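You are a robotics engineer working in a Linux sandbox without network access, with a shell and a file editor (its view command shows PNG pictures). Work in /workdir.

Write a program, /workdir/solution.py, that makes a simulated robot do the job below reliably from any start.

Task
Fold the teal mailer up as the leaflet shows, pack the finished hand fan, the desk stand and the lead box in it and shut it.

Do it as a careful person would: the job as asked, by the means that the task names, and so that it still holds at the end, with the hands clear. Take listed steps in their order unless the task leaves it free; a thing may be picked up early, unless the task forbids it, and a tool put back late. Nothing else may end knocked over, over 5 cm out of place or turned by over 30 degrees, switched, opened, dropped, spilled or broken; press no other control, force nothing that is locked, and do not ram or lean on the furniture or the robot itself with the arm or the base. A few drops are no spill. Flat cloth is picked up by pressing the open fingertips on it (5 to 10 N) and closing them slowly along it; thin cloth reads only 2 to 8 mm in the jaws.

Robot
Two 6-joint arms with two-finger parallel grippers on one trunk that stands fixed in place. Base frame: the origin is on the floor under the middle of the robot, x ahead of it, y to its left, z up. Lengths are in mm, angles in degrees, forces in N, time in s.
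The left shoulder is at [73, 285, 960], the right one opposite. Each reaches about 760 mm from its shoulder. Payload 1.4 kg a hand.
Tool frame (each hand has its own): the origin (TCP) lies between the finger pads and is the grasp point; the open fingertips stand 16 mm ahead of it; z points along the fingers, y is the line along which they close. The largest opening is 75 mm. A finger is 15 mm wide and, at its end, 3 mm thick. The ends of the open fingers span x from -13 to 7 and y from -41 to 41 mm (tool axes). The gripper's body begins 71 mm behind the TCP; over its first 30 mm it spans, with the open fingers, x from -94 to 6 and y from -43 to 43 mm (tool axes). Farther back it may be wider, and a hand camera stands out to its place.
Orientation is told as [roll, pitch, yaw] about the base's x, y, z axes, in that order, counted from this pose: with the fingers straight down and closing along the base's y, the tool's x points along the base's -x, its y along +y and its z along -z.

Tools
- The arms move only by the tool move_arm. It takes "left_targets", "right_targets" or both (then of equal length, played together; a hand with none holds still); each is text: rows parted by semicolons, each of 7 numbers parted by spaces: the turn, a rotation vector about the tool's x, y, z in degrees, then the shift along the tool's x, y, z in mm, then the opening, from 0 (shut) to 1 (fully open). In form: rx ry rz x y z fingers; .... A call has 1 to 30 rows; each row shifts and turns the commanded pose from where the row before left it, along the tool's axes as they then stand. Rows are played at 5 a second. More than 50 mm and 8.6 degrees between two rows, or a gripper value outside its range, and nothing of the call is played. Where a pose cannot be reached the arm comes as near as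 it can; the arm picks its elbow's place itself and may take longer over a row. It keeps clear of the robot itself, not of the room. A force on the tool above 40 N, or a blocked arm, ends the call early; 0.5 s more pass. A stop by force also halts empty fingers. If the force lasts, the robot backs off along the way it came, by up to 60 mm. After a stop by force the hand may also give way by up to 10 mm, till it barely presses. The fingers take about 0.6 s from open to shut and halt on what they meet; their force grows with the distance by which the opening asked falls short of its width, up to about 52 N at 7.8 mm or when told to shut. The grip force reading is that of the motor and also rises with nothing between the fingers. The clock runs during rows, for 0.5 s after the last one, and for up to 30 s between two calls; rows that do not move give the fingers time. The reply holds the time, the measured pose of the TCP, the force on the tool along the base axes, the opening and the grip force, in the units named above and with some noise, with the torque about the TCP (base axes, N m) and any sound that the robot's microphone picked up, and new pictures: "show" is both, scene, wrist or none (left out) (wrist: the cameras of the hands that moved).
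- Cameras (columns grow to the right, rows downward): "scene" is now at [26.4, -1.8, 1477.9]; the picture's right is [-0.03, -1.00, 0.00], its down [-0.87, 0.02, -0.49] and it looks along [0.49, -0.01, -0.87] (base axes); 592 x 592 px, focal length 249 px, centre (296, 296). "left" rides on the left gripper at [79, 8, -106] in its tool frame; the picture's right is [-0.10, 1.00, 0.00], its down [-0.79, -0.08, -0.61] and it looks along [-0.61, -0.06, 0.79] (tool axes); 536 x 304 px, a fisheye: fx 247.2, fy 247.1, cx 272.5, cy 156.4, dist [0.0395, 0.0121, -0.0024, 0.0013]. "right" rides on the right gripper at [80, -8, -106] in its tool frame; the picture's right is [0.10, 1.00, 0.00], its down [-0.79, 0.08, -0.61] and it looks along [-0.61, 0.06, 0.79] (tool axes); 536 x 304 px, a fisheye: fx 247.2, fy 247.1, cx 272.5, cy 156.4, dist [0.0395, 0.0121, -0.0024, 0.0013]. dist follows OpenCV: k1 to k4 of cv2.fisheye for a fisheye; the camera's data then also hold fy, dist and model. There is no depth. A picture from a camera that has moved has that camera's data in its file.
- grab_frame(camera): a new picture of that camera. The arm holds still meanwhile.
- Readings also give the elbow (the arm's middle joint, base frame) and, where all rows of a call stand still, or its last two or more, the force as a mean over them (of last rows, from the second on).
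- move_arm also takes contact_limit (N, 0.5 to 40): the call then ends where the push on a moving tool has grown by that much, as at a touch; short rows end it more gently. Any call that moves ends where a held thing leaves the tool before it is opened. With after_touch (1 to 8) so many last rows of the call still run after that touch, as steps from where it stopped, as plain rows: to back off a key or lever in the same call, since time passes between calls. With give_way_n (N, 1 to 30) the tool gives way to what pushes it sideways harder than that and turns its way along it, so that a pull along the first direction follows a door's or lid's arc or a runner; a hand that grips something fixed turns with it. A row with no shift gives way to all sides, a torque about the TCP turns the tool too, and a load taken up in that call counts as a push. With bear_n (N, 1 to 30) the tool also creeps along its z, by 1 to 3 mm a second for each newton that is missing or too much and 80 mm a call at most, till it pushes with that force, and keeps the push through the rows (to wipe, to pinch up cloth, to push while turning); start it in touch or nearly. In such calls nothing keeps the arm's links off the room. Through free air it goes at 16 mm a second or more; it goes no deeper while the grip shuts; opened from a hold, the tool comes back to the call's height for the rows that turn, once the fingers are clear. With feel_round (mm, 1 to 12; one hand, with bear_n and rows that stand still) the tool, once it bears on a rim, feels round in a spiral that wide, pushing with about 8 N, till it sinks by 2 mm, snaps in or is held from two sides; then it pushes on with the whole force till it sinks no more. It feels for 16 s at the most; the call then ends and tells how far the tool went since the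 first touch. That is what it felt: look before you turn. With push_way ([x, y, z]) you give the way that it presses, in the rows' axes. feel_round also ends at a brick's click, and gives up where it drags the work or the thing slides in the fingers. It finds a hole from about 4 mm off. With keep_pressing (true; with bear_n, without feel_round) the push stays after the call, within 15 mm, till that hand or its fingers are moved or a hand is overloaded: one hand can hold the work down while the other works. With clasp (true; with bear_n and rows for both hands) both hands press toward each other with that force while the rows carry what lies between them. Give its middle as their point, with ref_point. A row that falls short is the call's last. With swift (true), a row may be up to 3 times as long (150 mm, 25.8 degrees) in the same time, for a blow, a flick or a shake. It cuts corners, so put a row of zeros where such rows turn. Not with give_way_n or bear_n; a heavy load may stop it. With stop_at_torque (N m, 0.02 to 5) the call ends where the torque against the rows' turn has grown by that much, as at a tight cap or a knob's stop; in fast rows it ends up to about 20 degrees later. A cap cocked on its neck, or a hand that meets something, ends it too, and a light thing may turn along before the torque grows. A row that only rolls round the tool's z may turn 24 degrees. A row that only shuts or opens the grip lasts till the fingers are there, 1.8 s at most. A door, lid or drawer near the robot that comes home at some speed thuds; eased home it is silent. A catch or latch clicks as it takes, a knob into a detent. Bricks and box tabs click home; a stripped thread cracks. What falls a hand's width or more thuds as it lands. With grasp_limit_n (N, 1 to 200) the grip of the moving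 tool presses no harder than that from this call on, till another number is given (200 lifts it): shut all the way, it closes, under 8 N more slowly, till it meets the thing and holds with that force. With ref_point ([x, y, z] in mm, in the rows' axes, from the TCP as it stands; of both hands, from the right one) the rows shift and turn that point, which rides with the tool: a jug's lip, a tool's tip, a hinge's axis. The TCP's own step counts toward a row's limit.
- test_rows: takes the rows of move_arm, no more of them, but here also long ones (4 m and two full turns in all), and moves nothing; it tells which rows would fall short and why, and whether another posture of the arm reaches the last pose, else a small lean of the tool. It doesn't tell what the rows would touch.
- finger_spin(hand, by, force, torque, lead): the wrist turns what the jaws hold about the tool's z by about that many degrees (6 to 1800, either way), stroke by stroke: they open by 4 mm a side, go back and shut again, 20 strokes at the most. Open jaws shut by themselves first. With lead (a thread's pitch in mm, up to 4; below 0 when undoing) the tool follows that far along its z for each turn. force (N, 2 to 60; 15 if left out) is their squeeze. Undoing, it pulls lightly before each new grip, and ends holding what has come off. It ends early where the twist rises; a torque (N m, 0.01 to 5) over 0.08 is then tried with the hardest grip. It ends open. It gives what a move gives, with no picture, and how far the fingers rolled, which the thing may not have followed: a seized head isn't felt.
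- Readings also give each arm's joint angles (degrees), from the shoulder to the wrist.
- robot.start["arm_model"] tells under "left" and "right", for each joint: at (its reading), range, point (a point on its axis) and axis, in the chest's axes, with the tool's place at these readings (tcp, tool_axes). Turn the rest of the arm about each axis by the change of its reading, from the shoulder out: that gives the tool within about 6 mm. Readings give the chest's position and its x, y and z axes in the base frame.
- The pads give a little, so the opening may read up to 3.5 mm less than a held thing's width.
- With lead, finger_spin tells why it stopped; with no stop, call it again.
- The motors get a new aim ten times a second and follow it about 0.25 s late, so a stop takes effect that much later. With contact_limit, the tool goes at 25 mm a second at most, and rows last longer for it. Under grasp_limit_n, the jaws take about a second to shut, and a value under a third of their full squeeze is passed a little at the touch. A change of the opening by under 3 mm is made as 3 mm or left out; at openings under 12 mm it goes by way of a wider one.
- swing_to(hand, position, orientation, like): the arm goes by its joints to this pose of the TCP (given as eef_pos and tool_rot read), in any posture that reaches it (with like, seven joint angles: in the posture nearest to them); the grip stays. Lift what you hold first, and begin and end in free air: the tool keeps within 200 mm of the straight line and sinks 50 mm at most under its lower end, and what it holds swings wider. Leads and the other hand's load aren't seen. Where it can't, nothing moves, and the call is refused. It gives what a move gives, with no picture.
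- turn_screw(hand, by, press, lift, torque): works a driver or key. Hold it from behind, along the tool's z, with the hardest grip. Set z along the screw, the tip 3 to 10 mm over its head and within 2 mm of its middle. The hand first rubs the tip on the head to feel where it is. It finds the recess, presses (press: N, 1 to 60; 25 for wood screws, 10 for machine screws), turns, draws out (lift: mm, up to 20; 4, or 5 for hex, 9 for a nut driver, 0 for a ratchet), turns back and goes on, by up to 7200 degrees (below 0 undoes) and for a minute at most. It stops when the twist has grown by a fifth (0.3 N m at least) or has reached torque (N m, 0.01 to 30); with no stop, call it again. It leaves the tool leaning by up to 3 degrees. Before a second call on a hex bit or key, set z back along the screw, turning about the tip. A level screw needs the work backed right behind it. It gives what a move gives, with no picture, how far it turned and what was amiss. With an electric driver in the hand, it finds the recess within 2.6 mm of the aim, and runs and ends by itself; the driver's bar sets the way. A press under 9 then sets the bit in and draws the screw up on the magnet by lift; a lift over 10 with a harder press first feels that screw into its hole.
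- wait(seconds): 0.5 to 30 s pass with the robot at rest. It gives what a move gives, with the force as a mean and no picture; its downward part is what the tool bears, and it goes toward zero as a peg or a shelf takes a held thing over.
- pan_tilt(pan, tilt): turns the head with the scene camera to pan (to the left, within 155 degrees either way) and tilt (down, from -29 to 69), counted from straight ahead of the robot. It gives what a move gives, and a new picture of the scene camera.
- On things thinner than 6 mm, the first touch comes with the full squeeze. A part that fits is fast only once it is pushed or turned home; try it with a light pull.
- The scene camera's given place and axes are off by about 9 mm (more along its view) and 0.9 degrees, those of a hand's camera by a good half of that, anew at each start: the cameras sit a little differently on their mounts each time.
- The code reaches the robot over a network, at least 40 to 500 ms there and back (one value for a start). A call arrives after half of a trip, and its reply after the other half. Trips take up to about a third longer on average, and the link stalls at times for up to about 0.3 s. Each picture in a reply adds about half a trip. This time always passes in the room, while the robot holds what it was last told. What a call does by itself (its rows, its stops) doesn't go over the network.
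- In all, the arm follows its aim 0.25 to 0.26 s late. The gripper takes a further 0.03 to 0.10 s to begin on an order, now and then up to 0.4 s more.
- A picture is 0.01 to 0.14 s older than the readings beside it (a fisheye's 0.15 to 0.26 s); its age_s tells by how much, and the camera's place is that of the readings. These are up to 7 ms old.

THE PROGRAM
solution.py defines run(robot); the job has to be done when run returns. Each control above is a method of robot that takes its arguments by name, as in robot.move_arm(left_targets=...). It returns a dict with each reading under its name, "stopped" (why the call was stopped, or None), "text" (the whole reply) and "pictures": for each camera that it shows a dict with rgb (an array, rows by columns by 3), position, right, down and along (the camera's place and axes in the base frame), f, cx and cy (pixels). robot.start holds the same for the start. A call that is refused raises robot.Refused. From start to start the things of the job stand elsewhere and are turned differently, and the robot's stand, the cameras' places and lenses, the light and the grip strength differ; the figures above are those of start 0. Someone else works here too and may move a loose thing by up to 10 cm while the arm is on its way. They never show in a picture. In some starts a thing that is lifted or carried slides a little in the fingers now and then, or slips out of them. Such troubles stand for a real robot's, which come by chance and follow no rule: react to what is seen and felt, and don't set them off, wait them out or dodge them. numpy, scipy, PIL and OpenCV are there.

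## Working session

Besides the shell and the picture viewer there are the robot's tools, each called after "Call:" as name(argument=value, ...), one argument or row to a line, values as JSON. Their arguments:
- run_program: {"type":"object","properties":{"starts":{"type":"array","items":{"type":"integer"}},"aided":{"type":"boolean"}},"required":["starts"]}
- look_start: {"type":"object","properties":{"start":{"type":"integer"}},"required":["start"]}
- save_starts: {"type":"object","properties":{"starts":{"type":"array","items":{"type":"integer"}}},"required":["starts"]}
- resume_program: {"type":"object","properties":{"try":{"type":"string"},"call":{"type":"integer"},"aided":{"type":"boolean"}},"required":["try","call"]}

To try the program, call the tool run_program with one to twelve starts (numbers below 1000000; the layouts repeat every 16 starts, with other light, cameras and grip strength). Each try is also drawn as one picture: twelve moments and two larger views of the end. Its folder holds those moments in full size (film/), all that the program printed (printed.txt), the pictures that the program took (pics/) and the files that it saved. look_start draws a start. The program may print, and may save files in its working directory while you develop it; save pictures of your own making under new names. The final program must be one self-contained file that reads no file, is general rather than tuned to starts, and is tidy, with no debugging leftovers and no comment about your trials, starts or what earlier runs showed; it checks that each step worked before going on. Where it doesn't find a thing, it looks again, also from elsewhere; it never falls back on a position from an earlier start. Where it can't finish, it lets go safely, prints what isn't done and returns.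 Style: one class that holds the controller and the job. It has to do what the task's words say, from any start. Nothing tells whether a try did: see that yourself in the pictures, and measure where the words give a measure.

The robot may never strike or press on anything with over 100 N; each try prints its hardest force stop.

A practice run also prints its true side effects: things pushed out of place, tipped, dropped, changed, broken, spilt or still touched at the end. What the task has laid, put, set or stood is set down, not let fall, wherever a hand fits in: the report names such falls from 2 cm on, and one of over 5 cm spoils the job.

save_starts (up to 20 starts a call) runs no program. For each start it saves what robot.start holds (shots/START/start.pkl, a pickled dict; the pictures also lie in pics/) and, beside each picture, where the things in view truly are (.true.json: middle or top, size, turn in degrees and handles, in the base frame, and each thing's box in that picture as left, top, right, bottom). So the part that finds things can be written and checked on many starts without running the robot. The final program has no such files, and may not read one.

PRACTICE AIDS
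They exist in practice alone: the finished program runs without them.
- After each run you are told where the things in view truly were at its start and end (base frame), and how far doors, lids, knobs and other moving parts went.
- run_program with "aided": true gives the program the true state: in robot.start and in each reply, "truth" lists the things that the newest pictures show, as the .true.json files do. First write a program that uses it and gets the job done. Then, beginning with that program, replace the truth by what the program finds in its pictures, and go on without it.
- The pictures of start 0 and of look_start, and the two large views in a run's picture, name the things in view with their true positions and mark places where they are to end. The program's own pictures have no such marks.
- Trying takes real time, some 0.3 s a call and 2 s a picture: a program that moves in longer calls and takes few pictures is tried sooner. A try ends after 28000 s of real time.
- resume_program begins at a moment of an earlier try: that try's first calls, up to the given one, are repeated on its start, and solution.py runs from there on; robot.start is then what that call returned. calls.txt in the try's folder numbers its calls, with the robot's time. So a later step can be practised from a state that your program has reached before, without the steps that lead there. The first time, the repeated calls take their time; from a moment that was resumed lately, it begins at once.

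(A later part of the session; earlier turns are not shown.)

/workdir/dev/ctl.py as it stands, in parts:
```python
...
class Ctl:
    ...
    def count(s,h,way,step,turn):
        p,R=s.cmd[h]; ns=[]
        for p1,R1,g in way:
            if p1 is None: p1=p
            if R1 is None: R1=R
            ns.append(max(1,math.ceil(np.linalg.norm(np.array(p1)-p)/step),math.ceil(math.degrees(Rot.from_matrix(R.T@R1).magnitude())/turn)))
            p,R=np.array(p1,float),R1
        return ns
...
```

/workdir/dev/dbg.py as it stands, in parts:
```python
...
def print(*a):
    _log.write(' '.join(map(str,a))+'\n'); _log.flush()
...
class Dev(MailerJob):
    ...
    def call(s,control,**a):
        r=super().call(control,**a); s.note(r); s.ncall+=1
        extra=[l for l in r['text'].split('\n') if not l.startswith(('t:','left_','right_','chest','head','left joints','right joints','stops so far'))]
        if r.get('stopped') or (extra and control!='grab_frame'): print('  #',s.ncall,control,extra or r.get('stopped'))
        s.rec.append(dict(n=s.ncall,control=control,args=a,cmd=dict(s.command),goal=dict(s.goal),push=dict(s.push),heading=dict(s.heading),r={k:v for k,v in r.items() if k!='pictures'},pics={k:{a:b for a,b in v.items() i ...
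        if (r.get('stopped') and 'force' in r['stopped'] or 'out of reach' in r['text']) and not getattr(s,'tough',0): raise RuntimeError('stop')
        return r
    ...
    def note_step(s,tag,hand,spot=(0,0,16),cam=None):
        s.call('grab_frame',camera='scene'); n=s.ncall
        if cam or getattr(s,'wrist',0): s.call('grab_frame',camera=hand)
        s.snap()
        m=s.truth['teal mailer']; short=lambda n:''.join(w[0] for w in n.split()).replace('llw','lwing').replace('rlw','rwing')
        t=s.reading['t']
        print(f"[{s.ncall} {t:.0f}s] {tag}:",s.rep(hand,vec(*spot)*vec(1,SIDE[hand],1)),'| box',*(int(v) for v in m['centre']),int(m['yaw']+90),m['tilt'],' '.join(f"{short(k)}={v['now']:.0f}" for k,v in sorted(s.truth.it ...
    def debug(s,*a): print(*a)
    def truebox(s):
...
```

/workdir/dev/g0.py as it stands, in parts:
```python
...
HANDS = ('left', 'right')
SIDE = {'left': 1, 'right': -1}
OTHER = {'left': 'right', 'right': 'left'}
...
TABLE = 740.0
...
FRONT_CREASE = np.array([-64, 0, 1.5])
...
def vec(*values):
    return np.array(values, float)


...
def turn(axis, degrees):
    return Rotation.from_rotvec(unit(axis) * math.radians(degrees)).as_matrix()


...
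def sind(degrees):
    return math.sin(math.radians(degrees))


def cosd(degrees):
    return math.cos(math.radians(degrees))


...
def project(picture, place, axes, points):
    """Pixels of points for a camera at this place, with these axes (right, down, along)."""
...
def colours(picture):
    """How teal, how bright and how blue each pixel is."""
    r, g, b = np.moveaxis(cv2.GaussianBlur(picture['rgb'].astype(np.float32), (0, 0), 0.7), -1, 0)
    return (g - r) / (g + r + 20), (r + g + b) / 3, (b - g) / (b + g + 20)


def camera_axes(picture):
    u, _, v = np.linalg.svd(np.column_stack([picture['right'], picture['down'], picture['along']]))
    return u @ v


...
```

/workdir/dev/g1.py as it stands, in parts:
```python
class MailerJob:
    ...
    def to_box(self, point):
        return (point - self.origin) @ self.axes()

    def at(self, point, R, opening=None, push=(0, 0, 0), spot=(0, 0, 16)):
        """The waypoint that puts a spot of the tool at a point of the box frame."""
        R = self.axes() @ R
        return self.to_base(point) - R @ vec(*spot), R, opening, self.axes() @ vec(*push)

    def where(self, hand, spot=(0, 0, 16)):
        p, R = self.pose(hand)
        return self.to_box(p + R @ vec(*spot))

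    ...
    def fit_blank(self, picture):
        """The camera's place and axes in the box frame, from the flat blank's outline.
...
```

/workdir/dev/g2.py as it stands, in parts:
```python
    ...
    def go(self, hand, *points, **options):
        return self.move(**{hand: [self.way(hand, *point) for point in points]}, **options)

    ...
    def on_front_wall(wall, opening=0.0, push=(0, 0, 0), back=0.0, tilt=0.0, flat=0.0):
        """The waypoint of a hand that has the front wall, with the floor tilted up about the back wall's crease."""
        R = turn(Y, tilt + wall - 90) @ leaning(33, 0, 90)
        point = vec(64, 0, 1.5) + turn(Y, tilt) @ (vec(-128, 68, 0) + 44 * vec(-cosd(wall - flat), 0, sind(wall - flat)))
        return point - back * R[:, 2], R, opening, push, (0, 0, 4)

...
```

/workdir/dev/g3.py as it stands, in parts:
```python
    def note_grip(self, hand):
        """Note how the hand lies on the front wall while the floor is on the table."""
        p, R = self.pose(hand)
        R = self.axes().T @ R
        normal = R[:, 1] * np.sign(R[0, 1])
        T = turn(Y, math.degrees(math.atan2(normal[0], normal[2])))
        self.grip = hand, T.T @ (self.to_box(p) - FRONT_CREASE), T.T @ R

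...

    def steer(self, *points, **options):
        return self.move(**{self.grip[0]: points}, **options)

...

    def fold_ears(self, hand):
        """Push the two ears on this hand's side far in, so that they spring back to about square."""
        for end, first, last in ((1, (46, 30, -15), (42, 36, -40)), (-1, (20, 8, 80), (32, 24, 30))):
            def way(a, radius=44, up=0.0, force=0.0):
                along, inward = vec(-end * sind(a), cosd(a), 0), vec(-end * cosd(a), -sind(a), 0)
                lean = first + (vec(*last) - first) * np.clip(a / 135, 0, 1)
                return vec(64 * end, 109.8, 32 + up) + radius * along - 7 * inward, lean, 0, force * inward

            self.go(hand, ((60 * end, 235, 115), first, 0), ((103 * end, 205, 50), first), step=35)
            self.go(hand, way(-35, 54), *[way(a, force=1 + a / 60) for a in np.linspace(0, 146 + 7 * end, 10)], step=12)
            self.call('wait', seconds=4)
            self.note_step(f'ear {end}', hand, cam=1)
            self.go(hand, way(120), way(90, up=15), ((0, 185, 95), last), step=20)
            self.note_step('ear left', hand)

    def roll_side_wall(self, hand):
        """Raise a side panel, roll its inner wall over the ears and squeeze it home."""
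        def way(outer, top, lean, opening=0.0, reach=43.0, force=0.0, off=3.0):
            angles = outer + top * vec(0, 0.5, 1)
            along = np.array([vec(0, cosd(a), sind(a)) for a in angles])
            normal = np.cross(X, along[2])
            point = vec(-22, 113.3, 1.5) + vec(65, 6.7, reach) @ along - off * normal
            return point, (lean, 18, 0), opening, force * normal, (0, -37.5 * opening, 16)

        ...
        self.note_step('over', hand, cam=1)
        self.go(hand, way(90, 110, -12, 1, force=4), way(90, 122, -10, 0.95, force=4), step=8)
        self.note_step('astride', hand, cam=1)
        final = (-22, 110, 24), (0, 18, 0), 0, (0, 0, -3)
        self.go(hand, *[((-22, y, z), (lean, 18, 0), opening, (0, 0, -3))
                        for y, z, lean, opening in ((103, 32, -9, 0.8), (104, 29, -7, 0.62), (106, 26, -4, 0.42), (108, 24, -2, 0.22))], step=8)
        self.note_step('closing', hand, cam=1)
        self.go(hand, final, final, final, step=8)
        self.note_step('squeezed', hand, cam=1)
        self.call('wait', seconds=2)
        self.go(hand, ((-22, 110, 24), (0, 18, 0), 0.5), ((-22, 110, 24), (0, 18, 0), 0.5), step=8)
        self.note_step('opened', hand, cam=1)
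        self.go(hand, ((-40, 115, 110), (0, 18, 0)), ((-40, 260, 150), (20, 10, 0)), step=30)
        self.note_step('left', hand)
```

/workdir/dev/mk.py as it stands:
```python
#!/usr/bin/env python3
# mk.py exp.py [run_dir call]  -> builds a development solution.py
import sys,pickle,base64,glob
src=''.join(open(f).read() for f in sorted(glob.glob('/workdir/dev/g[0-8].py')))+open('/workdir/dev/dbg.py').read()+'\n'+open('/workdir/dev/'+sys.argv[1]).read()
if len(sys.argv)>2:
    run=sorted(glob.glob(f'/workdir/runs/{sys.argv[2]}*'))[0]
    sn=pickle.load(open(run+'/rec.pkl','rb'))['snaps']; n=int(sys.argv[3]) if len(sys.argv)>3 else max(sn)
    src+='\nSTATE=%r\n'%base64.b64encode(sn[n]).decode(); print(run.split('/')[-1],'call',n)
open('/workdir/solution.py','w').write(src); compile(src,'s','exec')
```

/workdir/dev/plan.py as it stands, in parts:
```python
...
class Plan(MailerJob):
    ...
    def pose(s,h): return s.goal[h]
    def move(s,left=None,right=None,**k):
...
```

```bash
cd /workdir; cat dev/t.py | head -30; cat runs/009_start0/pics/010_left.json | head -50 | tr -d '\n ' ; echo; cat runs/009_start0/log.txt | head
```

```text
exec(open('/workdir/dev/plan.py').read())
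for x in (380,400):
  box=(x,0,0); s=Plan(box); H=HP('right',(4,166,3),(23,18,-50),0,box=box)
  print(x,[(a,l,clear('right',H,dict(bw=a,lid=l,rbe=-25),('base','row','riw','rwt'),box)[:3]) for a,l in ((145,10),(155,10),(160,5),(160,12))])
  for a,w in ((150,-8),(160,-15),(165,-20),(170,-25)):
    P=s.way('left',*s.on_wing(a,w,21))[:3]
    print(a,w,'slack',round(slack('left',*P[:2])),'deck',deck('left',P),clear('left',P,dict(bw=a-4,lid=8,llw=w),('llw','lid'),box),arms(P,H))
{"position":[425.4,101.6,937.7],"right":[0.9087,-0.0055,0.4176],"down":[-0.2599,-0.7901,0.5551],"along":[0.3268,-0.613,-0.7193],"f":247.2,"cx":272.5,"cy":156.4,"fy":247.1,"dist":[0.0395,0.0121,-0.0024,0.0013],"model":"fisheye","age_s":0.233}
calibrated 10 0.96 2.5 [ 409.4 -110.7  740. ] 0.6404217751948802 {'left': array([ 1. , -1.9,  2.5, -5. ,  0.6, -1.1,  0. ,  0. , -0.1,  0.9,  1.5,  0. ,  3.7,  5.3, -1.5,  0.4,  0.3, -0.2]), 'right': array([-0.6, -1.1, -0.3, -0.6,  1.2,  2.3,  0. ,  0.2,  0.1,  1.3,  0.5,  0. ,  3.3, -0.4,  0.2,  0.3, -0. ,  0.1])}
tie [ 7.4 -3.7  0. ] -1.3595782248051194
== MARK cal call 23 t 38.6
lean 20
  down l [ -1.  259.6   1.7] e=[-1.   0.6  0.7] r=0.2 F=[-0.1  0.5  5.5] o=74.9
  push l [  0.3 246.4   2.4] e=[ 0.3 -2.6  1.4] r=0.5 F=[-2.6  7.   1.3] o=75.0
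[30]  | box 402 -107 741 2 0 
[31]   15 l [  0.7 244.6  17.3] e=[ 0.7 -2.1 -1.1] r=0.8 F=[-0.6  7.7  0.2] o=75.0 | box 402 -107 741 2 0 liw=5 low=2 lwt=5
[32]   30 l [  1.  241.6  28.6] e=[ 1.   1.5 -5.9] r=0.8 F=[-1.7  7.6  1.2] o=75.0 | box 402 -107 741 2 0 liw=9 low=2 lwt=9
[33]   50 l [  2.1 234.3  42.4] e=[  2.1   9.2 -10. ] r=1.6 F=[-1.9  8.5  1.5] o=75.0 | box 402 -107 741 2 0 liw=15 low=3 lwt=16
```

```bash
cd /workdir; cat > dev/off.py <<'EOF'
# offline helpers: load the job's code without a robot
import glob,json,pickle,sys,os
exec(''.join(open(f).read() for f in sorted(glob.glob('/workdir/dev/g[0-8].py'))))
np.set_printoptions(precision=1, suppress=True, linewidth=200)
class Off(MailerJob):
    def __init__(s,origin=(350,0),yaw=0.):
        s.origin=vec(origin[0],origin[1],TABLE); s.yaw=yaw; s.head=None
    def debug(s,*a): print(*a)
def load(path):
    p=json.load(open(path[:-4]+'.json')); p['rgb']=cv2.imread(path)[...,::-1].copy(); p['name']=path[:-4].split('_')[-1]
    p['teal'],p['bright'],p['blue']=colours(p); p['view']=vec(*p['position']),camera_axes(p); return p
EOF
cat > /tmp/a.py <<'EOF'
exec(open('/workdir/dev/off.py').read())
s=Off((402,-107),2.); ims=[]
for n in ('008_left','010_left'):
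    p=load(f'/workdir/runs/009_start0/pics/{n}.png'); f=s.fit_blank(p); print(f[0])
    xs,ys=np.arange(-75,75,0.125),np.arange(95,125,0.125)
    G=np.stack(np.broadcast_arrays(xs[None],ys[:,None],3.),-1); uv=project(p,f[0],f[1],G).astype(np.float32)-0.5
    im=cv2.remap(p['rgb'][...,::-1],uv[...,0],uv[...,1],cv2.INTER_CUBIC)
    for y in (100,105,110,115): im[int((y-95)*8),::8]=(0,0,255); cv2.putText(im,str(y),(0,int((y-95)*8)),0,0.4,(0,0,255))
    for x in range(-60,61,20): cv2.putText(im,str(x),(int((x+75)*8),12),0,0.4,(0,0,255)); im[:20,int((x+75)*8)]=(0,0,255)
    ims.append(im)
cv2.imwrite('/workdir/view/a.png',np.vstack(ims))
EOF
python3 /tmp/a.py
```

```text
[-15.1 235.9 130.3]
[ 24.2 207.5 204.2]
```

View /workdir/view/a.png

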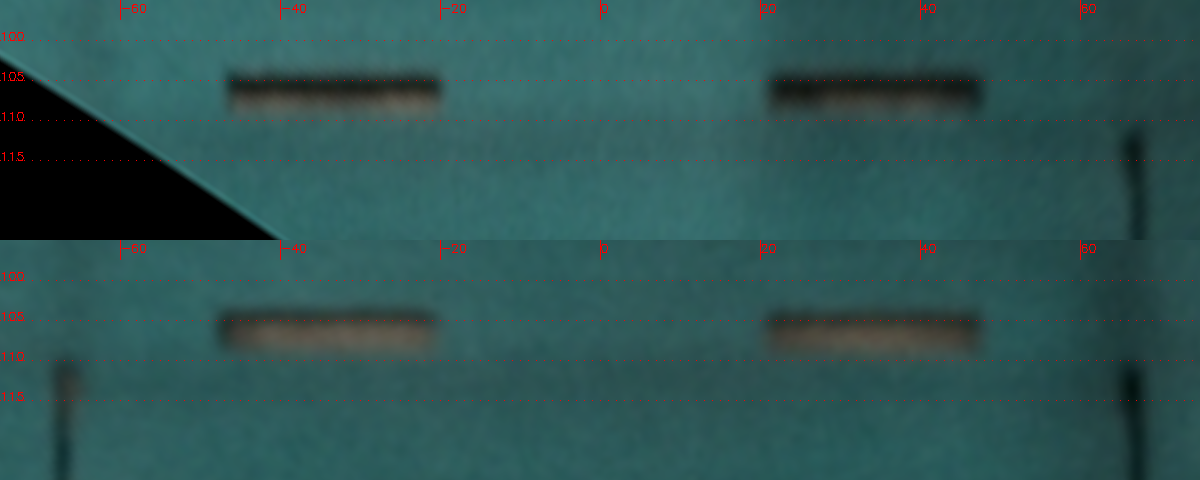

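```bash
cd /workdir; python3 - <<'EOF'
p='/workdir/dev/dbg.py'; t=open(p).read()
t=t.replace("and abs(v['now'])>=2))\n","and abs(v['now'])>=2),s.tabs())\n")
t=t.replace("    def debug(s","""    def tabs(s):
        out=''
        for h in HANDS:
            try: a=np.cumsum([s.truth[f'{h} {n}']['now'] for n in ('outer wall','wall top','inner wall')])
            except KeyError: continue
            if a[2]>240: out+=f" tab{h[0]}={113.3+vec(65,6.7,67)@np.cos(np.radians(a)):.1f},{1.5+vec(65,6.7,67)@np.sin(np.radians(a)):.1f}"
        return out
    def debug(s""")
open(p,'w').write(t)
EOF
cat > dev/e18.py <<'EOF'
def exp(s):
    h='left'; s.tough=1
    P=lambda y,z,lean,o,f: ((-22,y,z),(lean,18,0),o,f)
    s.note_step('start',h)
    s.go(h,P(111,27,0,0,(0,0,-3)),P(111,27,0,0,(0,0,-3)),P(111,27,0,0,(0,0,-3)),step=6,grasp_limit_n=20); s.note_step('grip 20',h)
    s.go(h,P(111,27,0,0,(0,0,-22)),step=6); s.note_step('push 22',h)
    s.go(h,P(111,27,0,0,(0,0,-22)),P(111,27,0,0,(0,0,-22)),step=6,grasp_limit_n=14); s.note_step('grip 14',h)
    s.go(h,P(111,27,0,0,(0,0,-22)),P(111,27,0,0,(0,0,-22)),step=6,grasp_limit_n=9); s.note_step('grip 9',h)
    s.go(h,P(111,20,0,0,(0,0,-10)),P(111,20,0,0,(0,0,-10)),step=6,grasp_limit_n=20); s.note_step('grip 20',h)
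    s.go(h,P(111,20,0,0,(0,0,-10)),P(111,20,0,0,(0,0,-10)),step=6,grasp_limit_n=35); s.note_step('grip 35',h)
    s.go(h,P(111,20,0,0,(0,0,-10)),P(111,20,0,0,(0,0,-10)),step=6,grasp_limit_n=6); s.note_step('grip 6',h)
    s.go(h,P(110,20,0,0,(0,0,0)),P(110,20,0,0.5,(0,0,0)),P(110,20,0,0.5,(0,0,0)),step=6); s.note_step('open',h,cam=1)
EOF
python3 dev/mk.py e18.py 053_start0 175
```

```text
053_start0 call 175
```

Call:
resume_program(
  try="053_start0",
  call=175,
  aided=true,
)

```text
start 0: the program ran to its end; ended at 292 s after 18 calls; force stops 0; side effects: fan box front is still touched; picture: runs/057_start0/film.png
truly, at the start (base frame, mm): teal mailer middle [402.0, -107.0, 741.0], turned -88.0 degrees; finished hand fan middle [641.0, 224.0, 762.0], turned 95.0 degrees; teal mailer inside top [406.0, -107.0, 743.0], turned -88.0 degrees; desk stand middle [478.0, -407.0, 753.0], turned -51.0 degrees; lead box middle [575.0, -397.0, 751.0], turned 175.0 degrees; teal mailer left front ear middle [303.0, 29.0, 741.0], turned to -0.0 degrees (shut 90.0, open 0.0); teal mailer front wall middle [306.0, -109.0, 741.0], turned to 0.0 degrees (shut 90.0, open 0.0); teal mailer left outer wall middle [398.0, 39.0, 741.0], turned to 0.0 degrees (shut 90.0, open 0.0); teal mailer left wall top middle [397.0, 75.0, 741.0], turned to 0.0 degrees (shut 90.0, open 0.0); teal mailer left inner wall middle [396.0, 110.0, 741.0], turned to 0.0 degrees (shut 90.0, open 0.0); teal mailer left back ear middle [493.0, 35.0, 741.0], turned to 0.0 degrees (shut 90.0, open 0.0); folded orange t-shirt middle [510.0, -624.0, 769.0], turned -89.0 degrees; teal mailer right front ear middle [311.0, -248.0, 741.0], turned to -0.0 degrees (shut 90.0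, open 0.0); folded orange t-shirt middle [516.0, -632.0, 749.0], turned -91.0 degrees; teal mailer back wall middle [499.0, -104.0, 741.0], turned to -0.0 degrees (shut 90.0, open 0.0); teal mailer right outer wall middle [406.0, -253.0, 741.0], turned to 0.0 degrees (shut 90.0, open 0.0)
truly, at the end (base frame, mm): teal mailer middle [371.0, -33.0, 741.0], turned -90.0 degrees; finished hand fan middle [641.0, 224.0, 762.0], turned 95.0 degrees; teal mailer inside top [375.0, -33.0, 743.0], turned -90.0 degrees; desk stand middle [478.0, -407.0, 753.0], turned -51.0 degrees; lead box middle [575.0, -397.0, 751.0], turned 175.0 degrees; teal mailer left front ear middle [335.0, 77.0, 773.0], turned to 89.6 degrees (shut 90.0, open 0.0); teal mailer left inner wall middle [370.0, 74.0, 775.0], turned to 97.8 degrees (shut 90.0, open 0.0); teal mailer left outer wall middle [370.0, 81.0, 774.0], turned to 89.6 degrees (shut 90.0, open 0.0); teal mailer left wall top middle [370.0, 78.0, 807.0], turned to 81.5 degrees (shut 90.0, open 0.0); teal mailer left back ear middle [407.0, 78.0, 774.0], turned to 89.6 degrees (shut 90.0, open 0.0); teal mailer front wall middle [306.0, -33.0, 774.0], turned to 89.5 degrees (shut 90.0, open 0.0); teal mailer right front ear middle [307.0, -171.0, 773.0], turned to 1.0 degrees (shut 90.0, open 0.0); teal mailer right outer wall middle [371.0, -179.0, 742.0], turned to 0.6 degrees (shut 90.0, open 0.0); teal mailer left lid wing middle [436.0, 94.0, 870.0], turned to 0.7 degrees (shut 90.0, open 0.0); teal mailer back wall middle [436.0, -32.0, 774.0], turned to 87.8 degrees (shut 90.0, open 0.0); teal mailer right wall top middle [371.0, -214.0, 742.0], turned to 1.2 degrees (shut 90.0, open 0.0)
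truly, parts that move: teal mailer left front ear turns from 90 (shut) to 0 (open) degrees: -0 at the start, -0 to 90 on the way, 89.6 at the end; teal mailer front wall turns from 90 (shut) to 0 (open) degrees: 0 at the start, 0 to 89.5 on the way, 89.5 at the end; teal mailer left outer wall turns from 90 (shut) to 0 (open) degrees: 0 at the start, 0 to 90.4 on the way, 89.6 at the end; teal mailer left wall top turns from 90 (shut) to 0 (open) degrees: 0 at the start, 0 to 82.2 on the way, 81.5 at the end; teal mailer left inner wall turns from 90 (shut) to 0 (open) degrees: 0 at the start, 0 to 112.8 on the way, 97.8 at the end; teal mailer left back ear turns from 90 (shut) to 0 (open) degrees: 0 at the start, 0 to 90 on the way, 89.6 at the end; teal mailer right front ear turns from 90 (shut) to 0 (open) degrees: -0 at the start, -0 to 1 on the way, 1 at the end; teal mailer back wall turns from 90 (shut) to 0 (open) degrees: -0 at the start, -0 to 87.8 on the way, 87.8 at the end
```

```bash
cd /workdir; cat runs/057_start0/log.txt
```

```text
[176 277s] start: l [-23.6 112.   29.3] e=[-1.6  2.   5.3] r=0.9 F=[ 0.1 -0.2  4.3] o=8.5 | box 371 -33 741 0 0 bw=86 fw=89 lbe=90 lfe=90 liw=113 low=90 lwt=67  tabl=107.1,2.1
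[178 279s] grip 20: l [-23.5 112.9  29.3] e=[-1.5  1.9  2.3] r=0.8 F=[ 3.1 -1.1  2.7] o=8.7 | box 371 -33 741 0 0 bw=86 fw=89 lbe=90 lfe=90 liw=113 low=90 lwt=67  tabl=107.0,2.1
[180 281s] push 22: l [-24.5 115.1  28.3] e=[-2.5  4.1  1.3] r=0.7 F=[ 0.5  0.5 21.6] o=8.8 | box 371 -33 741 0 0 bw=86 fw=89 lbe=90 lfe=90 liw=112 low=90 lwt=68  tabl=107.1,2.0
[182 283s] grip 14: l [-24.5 114.7  28. ] e=[-2.5  3.7  1. ] r=0.5 F=[ 0.5 -0.5 18.1] o=9.0 | box 371 -33 741 0 0 bw=86 fw=89 lbe=90 lfe=90 liw=108 low=90 lwt=73  tabl=107.1,1.5
  # 183 move_arm ['heard: click, click']
[184 284s] grip 9: l [-25.  115.   24.5] e=[-3.   4.  -2.5] r=0.8 F=[ 0.  -0.1 16.5] o=9.4 | box 371 -33 741 0 0 bw=87 fw=89 lbe=90 lfe=90 liw=99 low=90 lwt=82  tabl=107.0,0.5
[186 286s] grip 20: l [-24.  113.2  24.3] e=[-2.   2.2  4.3] r=0.5 F=[-3.5  2.2 18.7] o=9.0 | box 371 -33 741 0 0 bw=88 fw=89 lbe=90 lfe=90 liw=99 low=90 lwt=82  tabl=107.0,0.5
[188 288s] grip 35: l [-23.9 113.2  24.3] e=[-1.9  2.2  4.3] r=0.4 F=[-2.5  2.  17.8] o=8.8 | box 371 -33 741 0 0 bw=88 fw=89 lbe=90 lfe=90 liw=99 low=90 lwt=82  tabl=107.1,0.5
[190 289s] grip 6: l [-23.5 113.3  18.5] e=[-1.5  2.3 -1.5] r=0.6 F=[-1.1  1.3 11.6] o=9.4 | box 371 -33 741 0 0 bw=88 fw=90 lbe=90 lfe=90 liw=98 low=90 lwt=82  tabl=107.1,0.4
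[193 292s] open: l [-21.5 109.   19.7] e=[ 0.5 -1.  -0.3] r=0.4 F=[-1.3  2.2  0.6] o=37.3 | box 371 -33 741 0 0 bw=88 fw=90 lbe=90 lfe=90 liw=98 low=90 lwt=82  tabl=105.8,0.5
== MARK end call 193 t 291.8
```

```bash
cd /workdir
python3 - <<'EOF'
p='/workdir/dev/g3.py'; t=open(p).read()
a=t.index("    def note_grip("); b=t.index("    def steer(")
t=t[:a]+'''    def note_grip(self, hand, hinged=True):
        """Note how the hand lies on the front wall, or on a fixed wall, while the floor is on the table."""
        p, R = self.pose(hand)
        R = self.axes().T @ R
        normal = R[:, 1] * np.sign(R[0, 1])
        T = turn(Y, math.degrees(math.atan2(normal[0], normal[2]))) if hinged else np.eye(3)
        self.grip = hand, T.T @ (self.to_box(p) - FRONT_CREASE), T.T @ R, hinged

    def follow_grip(self):
        """Tell the mailer's place from the hand that holds it."""
        hand, p, R, _ = self.grip
        place, axes = self.pose(hand)
        across = axes @ R.T @ Y
        self.yaw = math.degrees(math.atan2(-across[0], across[1]))
        self.origin = (place - axes @ R.T @ p - self.axes() @ FRONT_CREASE) * (1, 1, 0) + TABLE * Z
        self.debug('  grip says', self.origin, round(self.yaw, 1))

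    def steady(self, wall=88, down=8, heel=0):
        """The waypoint of the hand that holds the mailer; heel lifts the left side."""
        _, p, R, hinged = self.grip
        T, H, edge = turn(Y, wall * hinged), turn(X, heel), vec(0, -113 * np.sign(heel), 0)
        return self.at(edge + H @ (FRONT_CREASE + T @ p - edge), H @ T @ R, 0, -down * Z, (0, 0, 0))

'''+t[b:]
a=t.index("    def fold_ears("); b=t.index("    def roll_side_wall(")
t=t[:a]+'''    def fold_ears(self, hand, far):
        """Push the two ears on this hand's side far in, so that they spring back to about square."""
        for end, first, last in ((1, (46, 30, -15), (42, 36, -40)), (-1, (20, 8, 80), (32, 24, 30))):
            def way(a, radius=44, up=0.0, force=0.0):
                along, inward = vec(-end * sind(a), cosd(a), 0), vec(-end * cosd(a), -sind(a), 0)
                lean = first + (vec(*last) - first) * np.clip(a / 135, 0, 1)
                return vec(64 * end, 109.8, 32 + up) + radius * along - 7 * inward, lean, 0, force * inward

            self.go(hand, ((60 * end, 235, 115), first, 0), ((103 * end, 205, 50), first), step=35)
            self.go(hand, way(-35, 54), *[way(a, force=1 + a / 60) for a in np.linspace(0, far - 12, 10)], step=12)
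            aim = far - 12
            for _ in range(3):
                x, y, _ = self.where(hand) * (end, SIDE[hand], 1)
                now = math.degrees(math.atan2(64 - x, y - 109.8) % (2 * math.pi) + math.asin(7 / math.hypot(64 - x, y - 109.8)))
                self.note_step(f'ear {end} {now:.0f}', hand)
                if now > far - 2:
                    break
                aim += far - now
                self.go(hand, way(aim, force=1 + aim / 60), step=6)
            self.call('wait', seconds=3)
            self.note_step(f'ear {end}', hand, cam=1)
            self.go(hand, way(120), way(90, up=15), ((0, 185, 95), last), step=20)
            self.note_step('ear left', hand)

'''+t[b:]
a=t.index("        self.note_step('squeezed'")
t=t[:a]+'''        self.note_step('squeezed', hand)
        press = (-22, 110, 27), (0, 18, 0), 0, (0, 0, -21)
        self.go(hand, press, step=8)
        heard = ''.join(self.go(hand, press, press, grasp_limit_n=limit)['text'] for limit in (14, 9))
        self.note_step(f'pressed {heard.count("click")}', hand)
        self.move(**{hand: [(*self.pose(hand), 0, np.zeros(3))]}, grasp_limit_n=200, step=12)
        self.note_step('relaxed', hand)

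    def hand_over(self, hand):
        """Hold the mailer by the finished side wall, and let go of the front wall."""
        other = OTHER[hand]
        self.follow_grip()
        self.note_grip(hand, hinged=False)
        self.steer(self.steady())
        self.go(other, self.on_front_wall(90, 0.3), self.on_front_wall(90, 0.3), self.on_front_wall(90, 0.3, back=50), step=20)
        self.note_step('handed over', hand)
'''
open(p,'w').write(t)
EOF
cat > dev/e18.py <<'EOF'
def exp(s):
    h='left'; s.tough=1
    s.grip=(*s.grip,True)
    s.move(left=[(*s.pose(h),0,np.zeros(3))],grasp_limit_n=200,step=12); s.note_step('relaxed',h)
    s.hand_over('left'); s.fold_ears('right',157); s.roll_side_wall('right')
EOF
python3 dev/mk.py e18.py 057_start0 184
```

```text
057_start0 call 184
```

Call:
resume_program(
  try="057_start0",
  call=184,
  aided=true,
)

```text
start 0: the program ran to its end; ended at 362 s after 58 calls; force stops 0; side effects: fan box right front ear is still touched; fan box left side is still touched; fan box left inner is still touched; picture: runs/058_start0/film.png
truly, at the start (base frame, mm): teal mailer middle [402.0, -107.0, 741.0], turned -88.0 degrees; finished hand fan middle [641.0, 224.0, 762.0], turned 95.0 degrees; teal mailer inside top [406.0, -107.0, 743.0], turned -88.0 degrees; desk stand middle [478.0, -407.0, 753.0], turned -51.0 degrees; lead box middle [575.0, -397.0, 751.0], turned 175.0 degrees; teal mailer left front ear middle [303.0, 29.0, 741.0], turned to -0.0 degrees (shut 90.0, open 0.0); teal mailer front wall middle [306.0, -109.0, 741.0], turned to 0.0 degrees (shut 90.0, open 0.0); teal mailer left outer wall middle [398.0, 39.0, 741.0], turned to 0.0 degrees (shut 90.0, open 0.0); teal mailer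 left wall top middle [397.0, 75.0, 741.0], turned to 0.0 degrees (shut 90.0, open 0.0); teal mailer left inner wall middle [396.0, 110.0, 741.0], turned to 0.0 degrees (shut 90.0, open 0.0); teal mailer left back ear middle [493.0, 35.0, 741.0], turned to 0.0 degrees (shut 90.0, open 0.0); folded orange t-shirt middle [510.0, -624.0, 769.0], turned -89.0 degrees; teal mailer right front ear middle [311.0, -248.0, 741.0], turned to -0.0 degrees (shut 90.0, open 0.0); folded orange t-shirt middle [516.0, -632.0, 749.0], turned -91.0 degrees; teal mailer back wall middle [499.0, -104.0, 741.0], turned to -0.0 degrees (shut 90.0, open 0.0); teal mailer right outer wall middle [406.0, -253.0, 741.0], turned to 0.0 degrees (shut 90.0, open 0.0)
truly, at the end (base frame, mm): teal mailer middle [374.0, -30.0, 741.0], turned -89.0 degrees; finished hand fan middle [641.0, 224.0, 762.0], turned 95.0 degrees; teal mailer inside top [378.0, -30.0, 743.0], turned -89.0 degrees; desk stand middle [478.0, -407.0, 753.0], turned -51.0 degrees; lead box middle [575.0, -397.0, 751.0], turned 175.0 degrees; teal mailer right front ear middle [342.0, -140.0, 772.0], turned to 90.6 degrees (shut 90.0, open 0.0); teal mailer left front ear middle [337.0, 79.0, 772.0], turned to 89.7 degrees (shut 90.0, open 0.0); teal mailer left inner wall middle [372.0, 77.0, 775.0], turned to 98.6 degrees (shut 90.0, open 0.0); teal mailer left outer wall middle [371.0, 83.0, 774.0], turned to 90.2 degrees (shut 90.0, open 0.0); teal mailer left wall top middle [371.0, 80.0, 807.0], turned to 81.8 degrees (shut 90.0, open 0.0); teal mailer right outer wall middle [378.0, -176.0, 742.0], turned to 0.0 degrees (shut 90.0, open 0.0); teal mailer right back ear middle [413.0, -139.0, 773.0], turned to 90.2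 degrees (shut 90.0, open 0.0); teal mailer right wall top middle [379.0, -211.0, 743.0], turned to 31.2 degrees (shut 90.0, open 0.0); teal mailer right inner wall middle [379.0, -242.0, 761.0], turned to -1.0 degrees (shut 90.0, open 0.0); teal mailer front wall middle [310.0, -31.0, 774.0], turned to 90.5 degrees (shut 90.0, open 0.0); teal mailer left lid wing middle [435.0, 98.0, 870.0], turned to 0.8 degrees (shut 90.0, open 0.0)
truly, parts that move: teal mailer left front ear turns from 90 (shut) to 0 (open) degrees: -0 at the start, -0 to 90 on the way, 89.7 at the end; teal mailer front wall turns from 90 (shut) to 0 (open) degrees: 0 at the start, 0 to 90.5 on the way, 90.5 at the end; teal mailer left outer wall turns from 90 (shut) to 0 (open) degrees: 0 at the start, 0 to 90.4 on the way, 90.2 at the end; teal mailer left wall top turns from 90 (shut) to 0 (open) degrees: 0 at the start, 0 to 82.7 on the way, 81.8 at the end; teal mailer left inner wall turns from 90 (shut) to 0 (open) degrees: 0 at the start, 0 to 112.8 on the way, 98.6 at the end; teal mailer left back ear turns from 90 (shut) to 0 (open) degrees: 0 at the start, 0 to 90 on the way, 89.9 at the end; teal mailer right front ear turns from 90 (shut) to 0 (open) degrees: -0 at the start, -0 to 117.2 on the way, 90.6 at the end; teal mailer back wall turns from 90 (shut) to 0 (open) degrees: -0 at the start, -0 to 88.6 on the way, 88.6 at the end
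```

```bash
cd /workdir; cat runs/058_start0/log.txt | sed 's/lbe=90 lfe=90 //'
```

```text
[186 286s] relaxed: l [-23.3 113.3  24.8] e=[ 1.3 -1.7  0.5] r=0.5 F=[-0.7 -0.9  0.7] o=8.6 | box 371 -33 741 0 0 bw=88 fw=90 liw=99 low=90 lwt=82 rbe=-8  tabl=107.1,0.5
  grip says [375.  -34.7 740. ] -0.6
[189 289s] handed over: l [-21.9 112.7  24.6] e=[-0.3 -0.2 -0.2] r=0.2 F=[ 1.3 -0.2  9.2] o=8.6 | box 371 -33 741 0 0 bw=88 fw=89 liw=99 low=90 lwt=82  tabl=107.1,0.5
[193 301s] ear 1 164: r [ 46.3 -73.6  43.4] e=[13.3  4.1 11.4] r=2.9 F=[-1.4 -1.9  2.3] o=0.0 | box 371 -33 742 0 0 bw=88 fw=89 liw=99 low=90 lwt=82 rbe=156  tabl=107.1,0.5
[196 305s] ear 1: r [ 47.6 -73.7  43.9] e=[14.5  4.1 11.9] r=3.0 F=[-1.7  0.1  1.6] o=0.0 | box 371 -33 742 0 0 bw=88 fw=89 liw=99 low=90 lwt=82 rbe=156  tabl=107.1,0.5
[198 308s] ear left: r [   6.1 -184.5   96.1] e=[6.1 0.5 1.1] r=0.5 F=[ 0.6  0.9 -1.8] o=0.0 | box 371 -33 742 0 0 fw=89 liw=99 low=90 lwt=82  tabl=107.1,0.5
[202 320s] ear -1 136: r [-33.7 -88.7  27. ] e=[ -0.7 -10.9  -5. ] r=2.3 F=[ 3.6 -8.4  2.3] o=0.0 | box 372 -22 741 0 0 fw=90 liw=98 low=90 lwt=82 rbe=90 rfe=116  tabl=107.1,0.4
[204 322s] ear -1 152: r [-42.9 -84.9  26.7] e=[  3.8 -16.2  -5.3] r=3.3 F=[  5.4 -10.    4.2] o=0.0 | box 367 -21 741 -2 0 fw=90 liw=98 low=90 lwt=83 rbe=90 rfe=116  tabl=107.1,0.3
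[206 323s] ear -1 156: r [-45.  -83.9  26.5] e=[  5.3 -16.5  -5.5] r=3.8 F=[ 5.3 -9.4  2. ] o=0.0 | box 366 -20 741 -3 0 fw=90 liw=98 low=90 lwt=83 rbe=90 rfe=115  tabl=107.1,0.3
[209 327s] ear -1: r [-45.5 -83.7  26.5] e=[  4.7 -16.3  -5.5] r=3.7 F=[ 5.  -9.6  2.1] o=0.0 | box 366 -20 741 -3 0 fw=90 liw=98 low=90 lwt=83 rbe=90 rfe=116  tabl=107.1,0.3
[211 330s] ear left: r [   3.4 -184.    95.5] e=[3.4 1.  0.5] r=1.1 F=[ 0.3  0.6 -1.5] o=0.0 | box 371 -22 741 0 0 fw=90 lfe=90 liw=98 low=90 lwt=82 rbe=90 rfe=66  tabl=107.1,0.4
[216 336s] under: r [ -31.8 -227.8   11.3] e=[ 3.2  0.2 -0.7] r=0.2 F=[ 1.4 -1.9 -0.8] o=0.0 | box 371 -28 756 0 7 bw=89 fw=90 lfe=90 liw=99 low=90 lwt=82 rfe=66  tabl=107.1,0.5
[219 338s] lowered: r [ -26.8 -225.    18.3] e=[ 8.2 -3.  -3.7] r=1.1 F=[ 1.  -2.4 -2.3] o=0.0 | box 372 -29 742 0 0 bw=89 fw=89 lfe=90 liw=99 low=90 lwt=82 rfe=66 riw=9 row=8 rwt=10  tabl=107.1,0.4
[221 342s] 65: r [ -18.9 -136.6  115.1] e=[3.1 6.2 5. ] r=2.3 F=[ 2.3 -1.  -0.6] o=0.0 | box 374 -30 742 1 0 fw=87 lfe=90 liw=99 low=90 lwt=82 rbe=90 rfe=66 rwt=31  tabl=107.1,0.5
  grip says [377.5 -33.2 740. ] 0.8
[225 346s] 90: r [-23.3 -86.4  95.4] e=[-2.2  8.1  1.5] r=2.7 F=[-2.3 -0.7 -0.1] o=38.0 | box 374 -30 742 1 0 fw=87 lfe=90 liw=99 low=90 lwt=82 l=2 rbe=90 rfe=66  tabl=107.1,0.5
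[228 349s] over: r [ -27.3 -101.1   71.7] e=[-4.   0.9 -6.2] r=1.8 F=[-1.5 -2.8  0.2] o=75.0 | box 374 -30 742 1 0 fw=87 lfe=90 liw=99 low=90 lwt=82 rbe=90 rfe=66 rwt=31  tabl=107.1,0.5
[231 351s] astride: r [ -31.6 -113.7   47.2] e=[-8.7 -9.3 -8.4] r=2.8 F=[-0.5 -0.2  0.9] o=71.0 | box 374 -30 742 1 0 fw=87 lfe=90 liw=99 low=90 lwt=82 rbe=90 rfe=66 rwt=31  tabl=107.1,0.5
[234 353s] closing: r [ -28.4 -109.4   17.9] e=[-6.4 -1.4 -6.1] r=1.6 F=[ 1.5  2.  -1.5] o=16.6 | box 374 -30 741 1 0 fw=90 lfe=90 liw=99 low=90 lwt=82 rbe=90 rfe=87 rwt=31  tabl=107.1,0.5
[236 355s] squeezed: r [ -26.6 -109.2   17.7] e=[-4.6  0.8 -6.3] r=1.4 F=[2.5 0.9 0. ] o=2.1 | box 374 -30 741 1 0 fw=90 lfe=90 liw=99 low=90 lwt=82 rbe=90 rfe=91 rwt=31  tabl=107.1,0.4
[240 359s] pressed 0: r [ -29.3 -110.2   16.5] e=[ -7.3  -0.2 -10.5] r=2.0 F=[3.  1.  9.6] o=2.7 | box 374 -30 741 1 0 fw=90 lfe=90 liw=99 low=90 lwt=82 rbe=90 rfe=90 rwt=31  tabl=107.1,0.4
[242 362s] relaxed: r [ -28.2 -108.3   16.8] e=[1.2 1.9 0.3] r=0.4 F=[-2.9 -2.1  3.1] o=2.1 | box 374 -30 741 1 0 fw=90 lfe=90 liw=99 low=90 lwt=82 rbe=90 rfe=91 rwt=31  tabl=107.1,0.4
== MARK end call 242 t 361.5
```

```bash
cd /workdir; python3 - <<'EOF'
p='/workdir/dev/g3.py'; t=open(p).read()
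a=t.index("    def fold_ears("); b=t.index("    def roll_side_wall(")
t=t[:a]+'''    def fold_ears(self, hand, far=158):
        """Push the two ears on this hand's side far in, so that they spring back to square."""
        for end, leans, height, ahead in ((1, [(46, 30, -15), (43, 34, -32), (42, 36, -40)], 32, 1.5),
                                          (-1, [(14, 14, 0), (12, 20, 0), (8, 6, 0)], 45, 10.5)):
            def way(a, radius=44, up=0.0, force=0.0):
                along, inward = vec(-end * sind(a), cosd(a), 0), vec(-end * cosd(a), -sind(a), 0)
                lean = [np.interp(a, (0, 90, 150), part) for part in zip(*leans)]
                return vec(64 * end, 109.8, height + up) + radius * along - 7 * inward, lean, 0, force * inward

            self.go(hand, ((60 * end, 235, 115), leans[0], 0), ((103 * end, 205, height + 18), leans[0]), step=35)
            aim = far - 22
            self.go(hand, way(-35, 54), *[way(a, force=1 + a / 100) for a in np.linspace(0, aim, 10)], step=14)
            for _ in range(3):
                x, y, _ = (self.where(hand) * (-end, SIDE[hand], 1)) + (64, -109.8, 0)
                short = far - math.degrees(math.atan2(x, y) % (2 * math.pi) + math.asin(ahead / math.hypot(x, y)))
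                self.note_step(f'ear {end} {far - short:.0f}', hand)
                if short < 2:
                    break
                aim += min(short, 20)
                self.go(hand, way(aim, force=2.5), step=6)
            self.call('wait', seconds=3)
            self.note_step(f'ear {end}', hand, cam=1)
            self.go(hand, way(120), way(90, up=15), ((0, 185, 95), (25, 24, 0)), step=20)
            self.note_step('ear left', hand)

'''+t[b:]
open(p,'w').write(t)
EOF
cat > dev/e18.py <<'EOF'
def exp(s):
    s.tough=1; s.fold_ears('right'); s.roll_side_wall('right')
EOF
python3 dev/mk.py e18.py 058_start0 189
```

```text
058_start0 call 189
```

Call:
resume_program(
  try="058_start0",
  call=189,
  aided=true,
)

```text
start 0: the program ran to its end; ended at 354 s after 51 calls; force stops 0; side effects: fan box right side is still touched; fan box right inner is still touched; fan box left side is still touched; fan box left inner is still touched; picture: runs/059_start0/film.png
truly, at the start (base frame, mm): teal mailer middle [402.0, -107.0, 741.0], turned -88.0 degrees; finished hand fan middle [641.0, 224.0, 762.0], turned 95.0 degrees; teal mailer inside top [406.0, -107.0, 743.0], turned -88.0 degrees; desk stand middle [478.0, -407.0, 753.0], turned -51.0 degrees; lead box middle [575.0, -397.0, 751.0], turned 175.0 degrees; teal mailer left front ear middle [303.0, 29.0, 741.0], turned to -0.0 degrees (shut 90.0, open 0.0); teal mailer front wall middle [306.0, -109.0, 741.0], turned to 0.0 degrees (shut 90.0, open 0.0); teal mailer left outer wall middle [398.0, 39.0, 741.0], turned to 0.0 degrees (shut 90.0, open 0.0); teal mailer left wall top middle [397.0, 75.0, 741.0], turned to 0.0 degrees (shut 90.0, open 0.0); teal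 mailer left inner wall middle [396.0, 110.0, 741.0], turned to 0.0 degrees (shut 90.0, open 0.0); teal mailer left back ear middle [493.0, 35.0, 741.0], turned to 0.0 degrees (shut 90.0, open 0.0); folded orange t-shirt middle [510.0, -624.0, 769.0], turned -89.0 degrees; teal mailer right front ear middle [311.0, -248.0, 741.0], turned to -0.0 degrees (shut 90.0, open 0.0); folded orange t-shirt middle [516.0, -632.0, 749.0], turned -91.0 degrees; teal mailer back wall middle [499.0, -104.0, 741.0], turned to -0.0 degrees (shut 90.0, open 0.0); teal mailer right outer wall middle [406.0, -253.0, 741.0], turned to 0.0 degrees (shut 90.0, open 0.0)
truly, at the end (base frame, mm): teal mailer middle [376.0, -28.0, 742.0], turned -88.0 degrees; finished hand fan middle [641.0, 224.0, 762.0], turned 95.0 degrees; teal mailer inside top [380.0, -28.0, 743.0], turned -88.0 degrees; desk stand middle [478.0, -407.0, 753.0], turned -51.0 degrees; lead box middle [575.0, -397.0, 751.0], turned 175.0 degrees; teal mailer right front ear middle [344.0, -139.0, 773.0], turned to 89.6 degrees (shut 90.0, open 0.0); teal mailer left front ear middle [337.0, 81.0, 773.0], turned to 89.9 degrees (shut 90.0, open 0.0); teal mailer left inner wall middle [373.0, 78.0, 775.0], turned to 98.5 degrees (shut 90.0, open 0.0); teal mailer left outer wall middle [372.0, 85.0, 774.0], turned to 90.3 degrees (shut 90.0, open 0.0); teal mailer right inner wall middle [379.0, -135.0, 776.0], turned to 100.3 degrees (shut 90.0, open 0.0); teal mailer right outer wall middle [380.0, -141.0, 774.0], turned to 89.7 degrees (shut 90.0, open 0.0); teal mailer left wall top middle [373.0, 81.0, 807.0], turned to 82.0 degrees (shut 90.0, open 0.0); teal mailer right wall top middle [380.0, -138.0, 807.0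], turned to 80.1 degrees (shut 90.0, open 0.0); teal mailer right back ear middle [416.0, -137.0, 773.0], turned to 89.6 degrees (shut 90.0, open 0.0); teal mailer front wall middle [312.0, -30.0, 774.0], turned to 90.0 degrees (shut 90.0, open 0.0); teal mailer left lid wing middle [439.0, 100.0, 870.0], turned to 0.8 degrees (shut 90.0, open 0.0)
truly, parts that move: teal mailer left front ear turns from 90 (shut) to 0 (open) degrees: -0 at the start, -0 to 89.9 on the way, 89.9 at the end; teal mailer front wall turns from 90 (shut) to 0 (open) degrees: 0 at the start, 0 to 90 on the way, 90 at the end; teal mailer left outer wall turns from 90 (shut) to 0 (open) degrees: 0 at the start, 0 to 90.3 on the way, 90.3 at the end; teal mailer left wall top turns from 90 (shut) to 0 (open) degrees: 0 at the start, 0 to 82 on the way, 82 at the end; teal mailer left inner wall turns from 90 (shut) to 0 (open) degrees: 0 at the start, 0 to 99.1 on the way, 98.5 at the end; teal mailer left back ear turns from 90 (shut) to 0 (open) degrees: 0 at the start, 0 to 89.6 on the way, 89.6 at the end; teal mailer right front ear turns from 90 (shut) to 0 (open) degrees: -0 at the start, -0 to 172 on the way, 89.6 at the end; teal mailer back wall turns from 90 (shut) to 0 (open) degrees: -0 at the start, -0 to 88.4 on the way, 88.4 at the end
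```

```bash
cd /workdir; cat runs/059_start0/log.txt | sed -E 's/ (lbe|lfe|liw|low|lwt)=[0-9]+//g; s/tabl=[0-9.,]+//'
```

```text
[192 298s] ear 1 137: r [ 33.6 -78.9  38.1] e=[5.2 4.1 6.1] r=2.3 F=[-1.3 -2.   1.6] o=0.0 | box 370 -33 742 0 0 bw=88 rbe=139  
[194 300s] ear 1 163: r [ 50.  -70.1  41.3] e=[10.2  2.4  9.3] r=2.3 F=[-2.4 -0.9  1.8] o=0.0 | box 371 -33 742 0 0 bw=88 fw=89 l=2 rbe=162  
[197 304s] ear 1: r [ 50.9 -69.9  40.9] e=[11.2  2.5  8.9] r=2.2 F=[-1.6 -1.   1.3] o=0.0 | box 372 -32 742 1 0 bw=88 fw=89 l=2 rbe=162  
[199 307s] ear left: r [   6.4 -179.7   99.6] e=[6.4 5.3 4.6] r=2.1 F=[-0.5 -0.9 -1.4] o=0.0 | box 372 -32 742 1 0 fw=89  
[202 314s] ear -1 148: r [-31.2 -77.   45.3] e=[-2.8  6.   0.3] r=1.2 F=[-1.  -1.9 -0.1] o=0.0 | box 374 -32 742 2 0 fw=89 rbe=94 rfe=159  
[204 315s] ear -1 160: r [-39.6 -74.1  45. ] e=[-6.   3.2  0. ] r=1.8 F=[-1.3 -2.   0.2] o=0.0 | box 374 -32 742 2 0 fw=89 rbe=94 rfe=171  
[207 319s] ear -1: r [-41.7 -73.5  45. ] e=[-8.2  3.8 -0. ] r=2.2 F=[-0.9 -2.3  0.6] o=0.0 | box 374 -32 742 2 0 bw=88 fw=89 rbe=94 rfe=172  
[209 322s] ear left: r [   1.2 -184.7   94.1] e=[ 1.2  0.3 -0.9] r=0.8 F=[-0.3  1.  -1.7] o=0.0 | box 374 -32 742 1 0 fw=89 rbe=94 rfe=100  
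[214 328s] under: r [ -32.5 -228.8   11.2] e=[ 2.5 -0.8 -0.8] r=0.1 F=[ 1.4 -1.  -1.6] o=0.0 | box 371 -29 755 0 7 bw=88 fw=89 rfe=100  
[217 330s] lowered: r [ -26.8 -225.3   19.4] e=[ 8.2 -3.3 -2.6] r=1.1 F=[ 2.1 -2.6 -1.6] o=0.0 | box 373 -30 742 1 0 bw=88 fw=89 rfe=100 riw=6 row=12 rwt=7  
[219 334s] 65: r [ -19.5 -140.3  112.1] e=[2.5 2.5 2. ] r=1.4 F=[ 2.2 -1.7 -0.9] o=0.0 | box 375 -30 742 2 0 fw=89 rbe=94 rfe=100 riw=6 row=72 rwt=7  
  grip says [377.8 -32.7 740. ] 0.7
[223 338s] 90: r [-26.7 -88.6  95.6] e=[-5.6  5.9  1.8] r=2.7 F=[-2.6 -2.2  2.3] o=38.0 | box 375 -30 741 2 0 fw=89 rbe=94 rfe=100 riw=14 row=90 rwt=44  
[226 340s] over: r [-26.4 -92.5  73. ] e=[-3.2  9.4 -4.9] r=3.3 F=[-1.  -0.4  1.6] o=75.0 | box 375 -30 741 2 0 fw=89 rbe=94 rfe=98 riw=11 row=82 rwt=92  
[229 342s] astride: r [ -25.4 -100.6   53.8] e=[-2.4  3.8 -1.8] r=1.0 F=[-1.   1.1  4.8] o=71.1 | box 375 -30 741 2 0 fw=90 rbe=94 rfe=97 riw=54 row=85 rwt=72  
  # 230 move_arm ['stopped in row 7 (right hand): the held thing left the tool; the commanded pose is now the measured one']
[232 345s] closing: r [ -24.  -107.1   27.7] e=[0. 0. 0.] r=0.0 F=[-1.5 -0.5  3.2] o=15.7 | box 376 -29 741 2 0 fw=90 rbe=92 rfe=92 riw=100 row=90 rwt=72   tabr=97.6,2.1
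[234 347s] squeezed: r [ -23.2 -109.4   27.6] e=[-1.2  0.6  3.6] r=0.5 F=[-0.9  0.8  7.2] o=8.3 | box 376 -28 742 2 0 fw=90 rbe=90 rfe=90 riw=114 row=90 rwt=66   tabr=107.1,2.2
  # 237 move_arm ['heard: click, click']
[238 352s] pressed 2: r [ -25.9 -110.6   24.9] e=[-3.9 -0.6 -2.1] r=0.9 F=[-0.1  0.8 17. ] o=9.2 | box 376 -28 742 2 0 fw=90 rbe=90 rfe=90 riw=100 row=90 rwt=80   tabr=107.0,0.7
[240 354s] relaxed: r [ -24.  -109.6   25.9] e=[1.9 1.  1.1] r=0.5 F=[-0.1  1.8  3.9] o=8.6 | box 376 -28 742 2 0 fw=90 rbe=90 rfe=90 riw=100 row=90 rwt=80   tabr=107.2,0.7
== MARK end call 240 t 354.1
```

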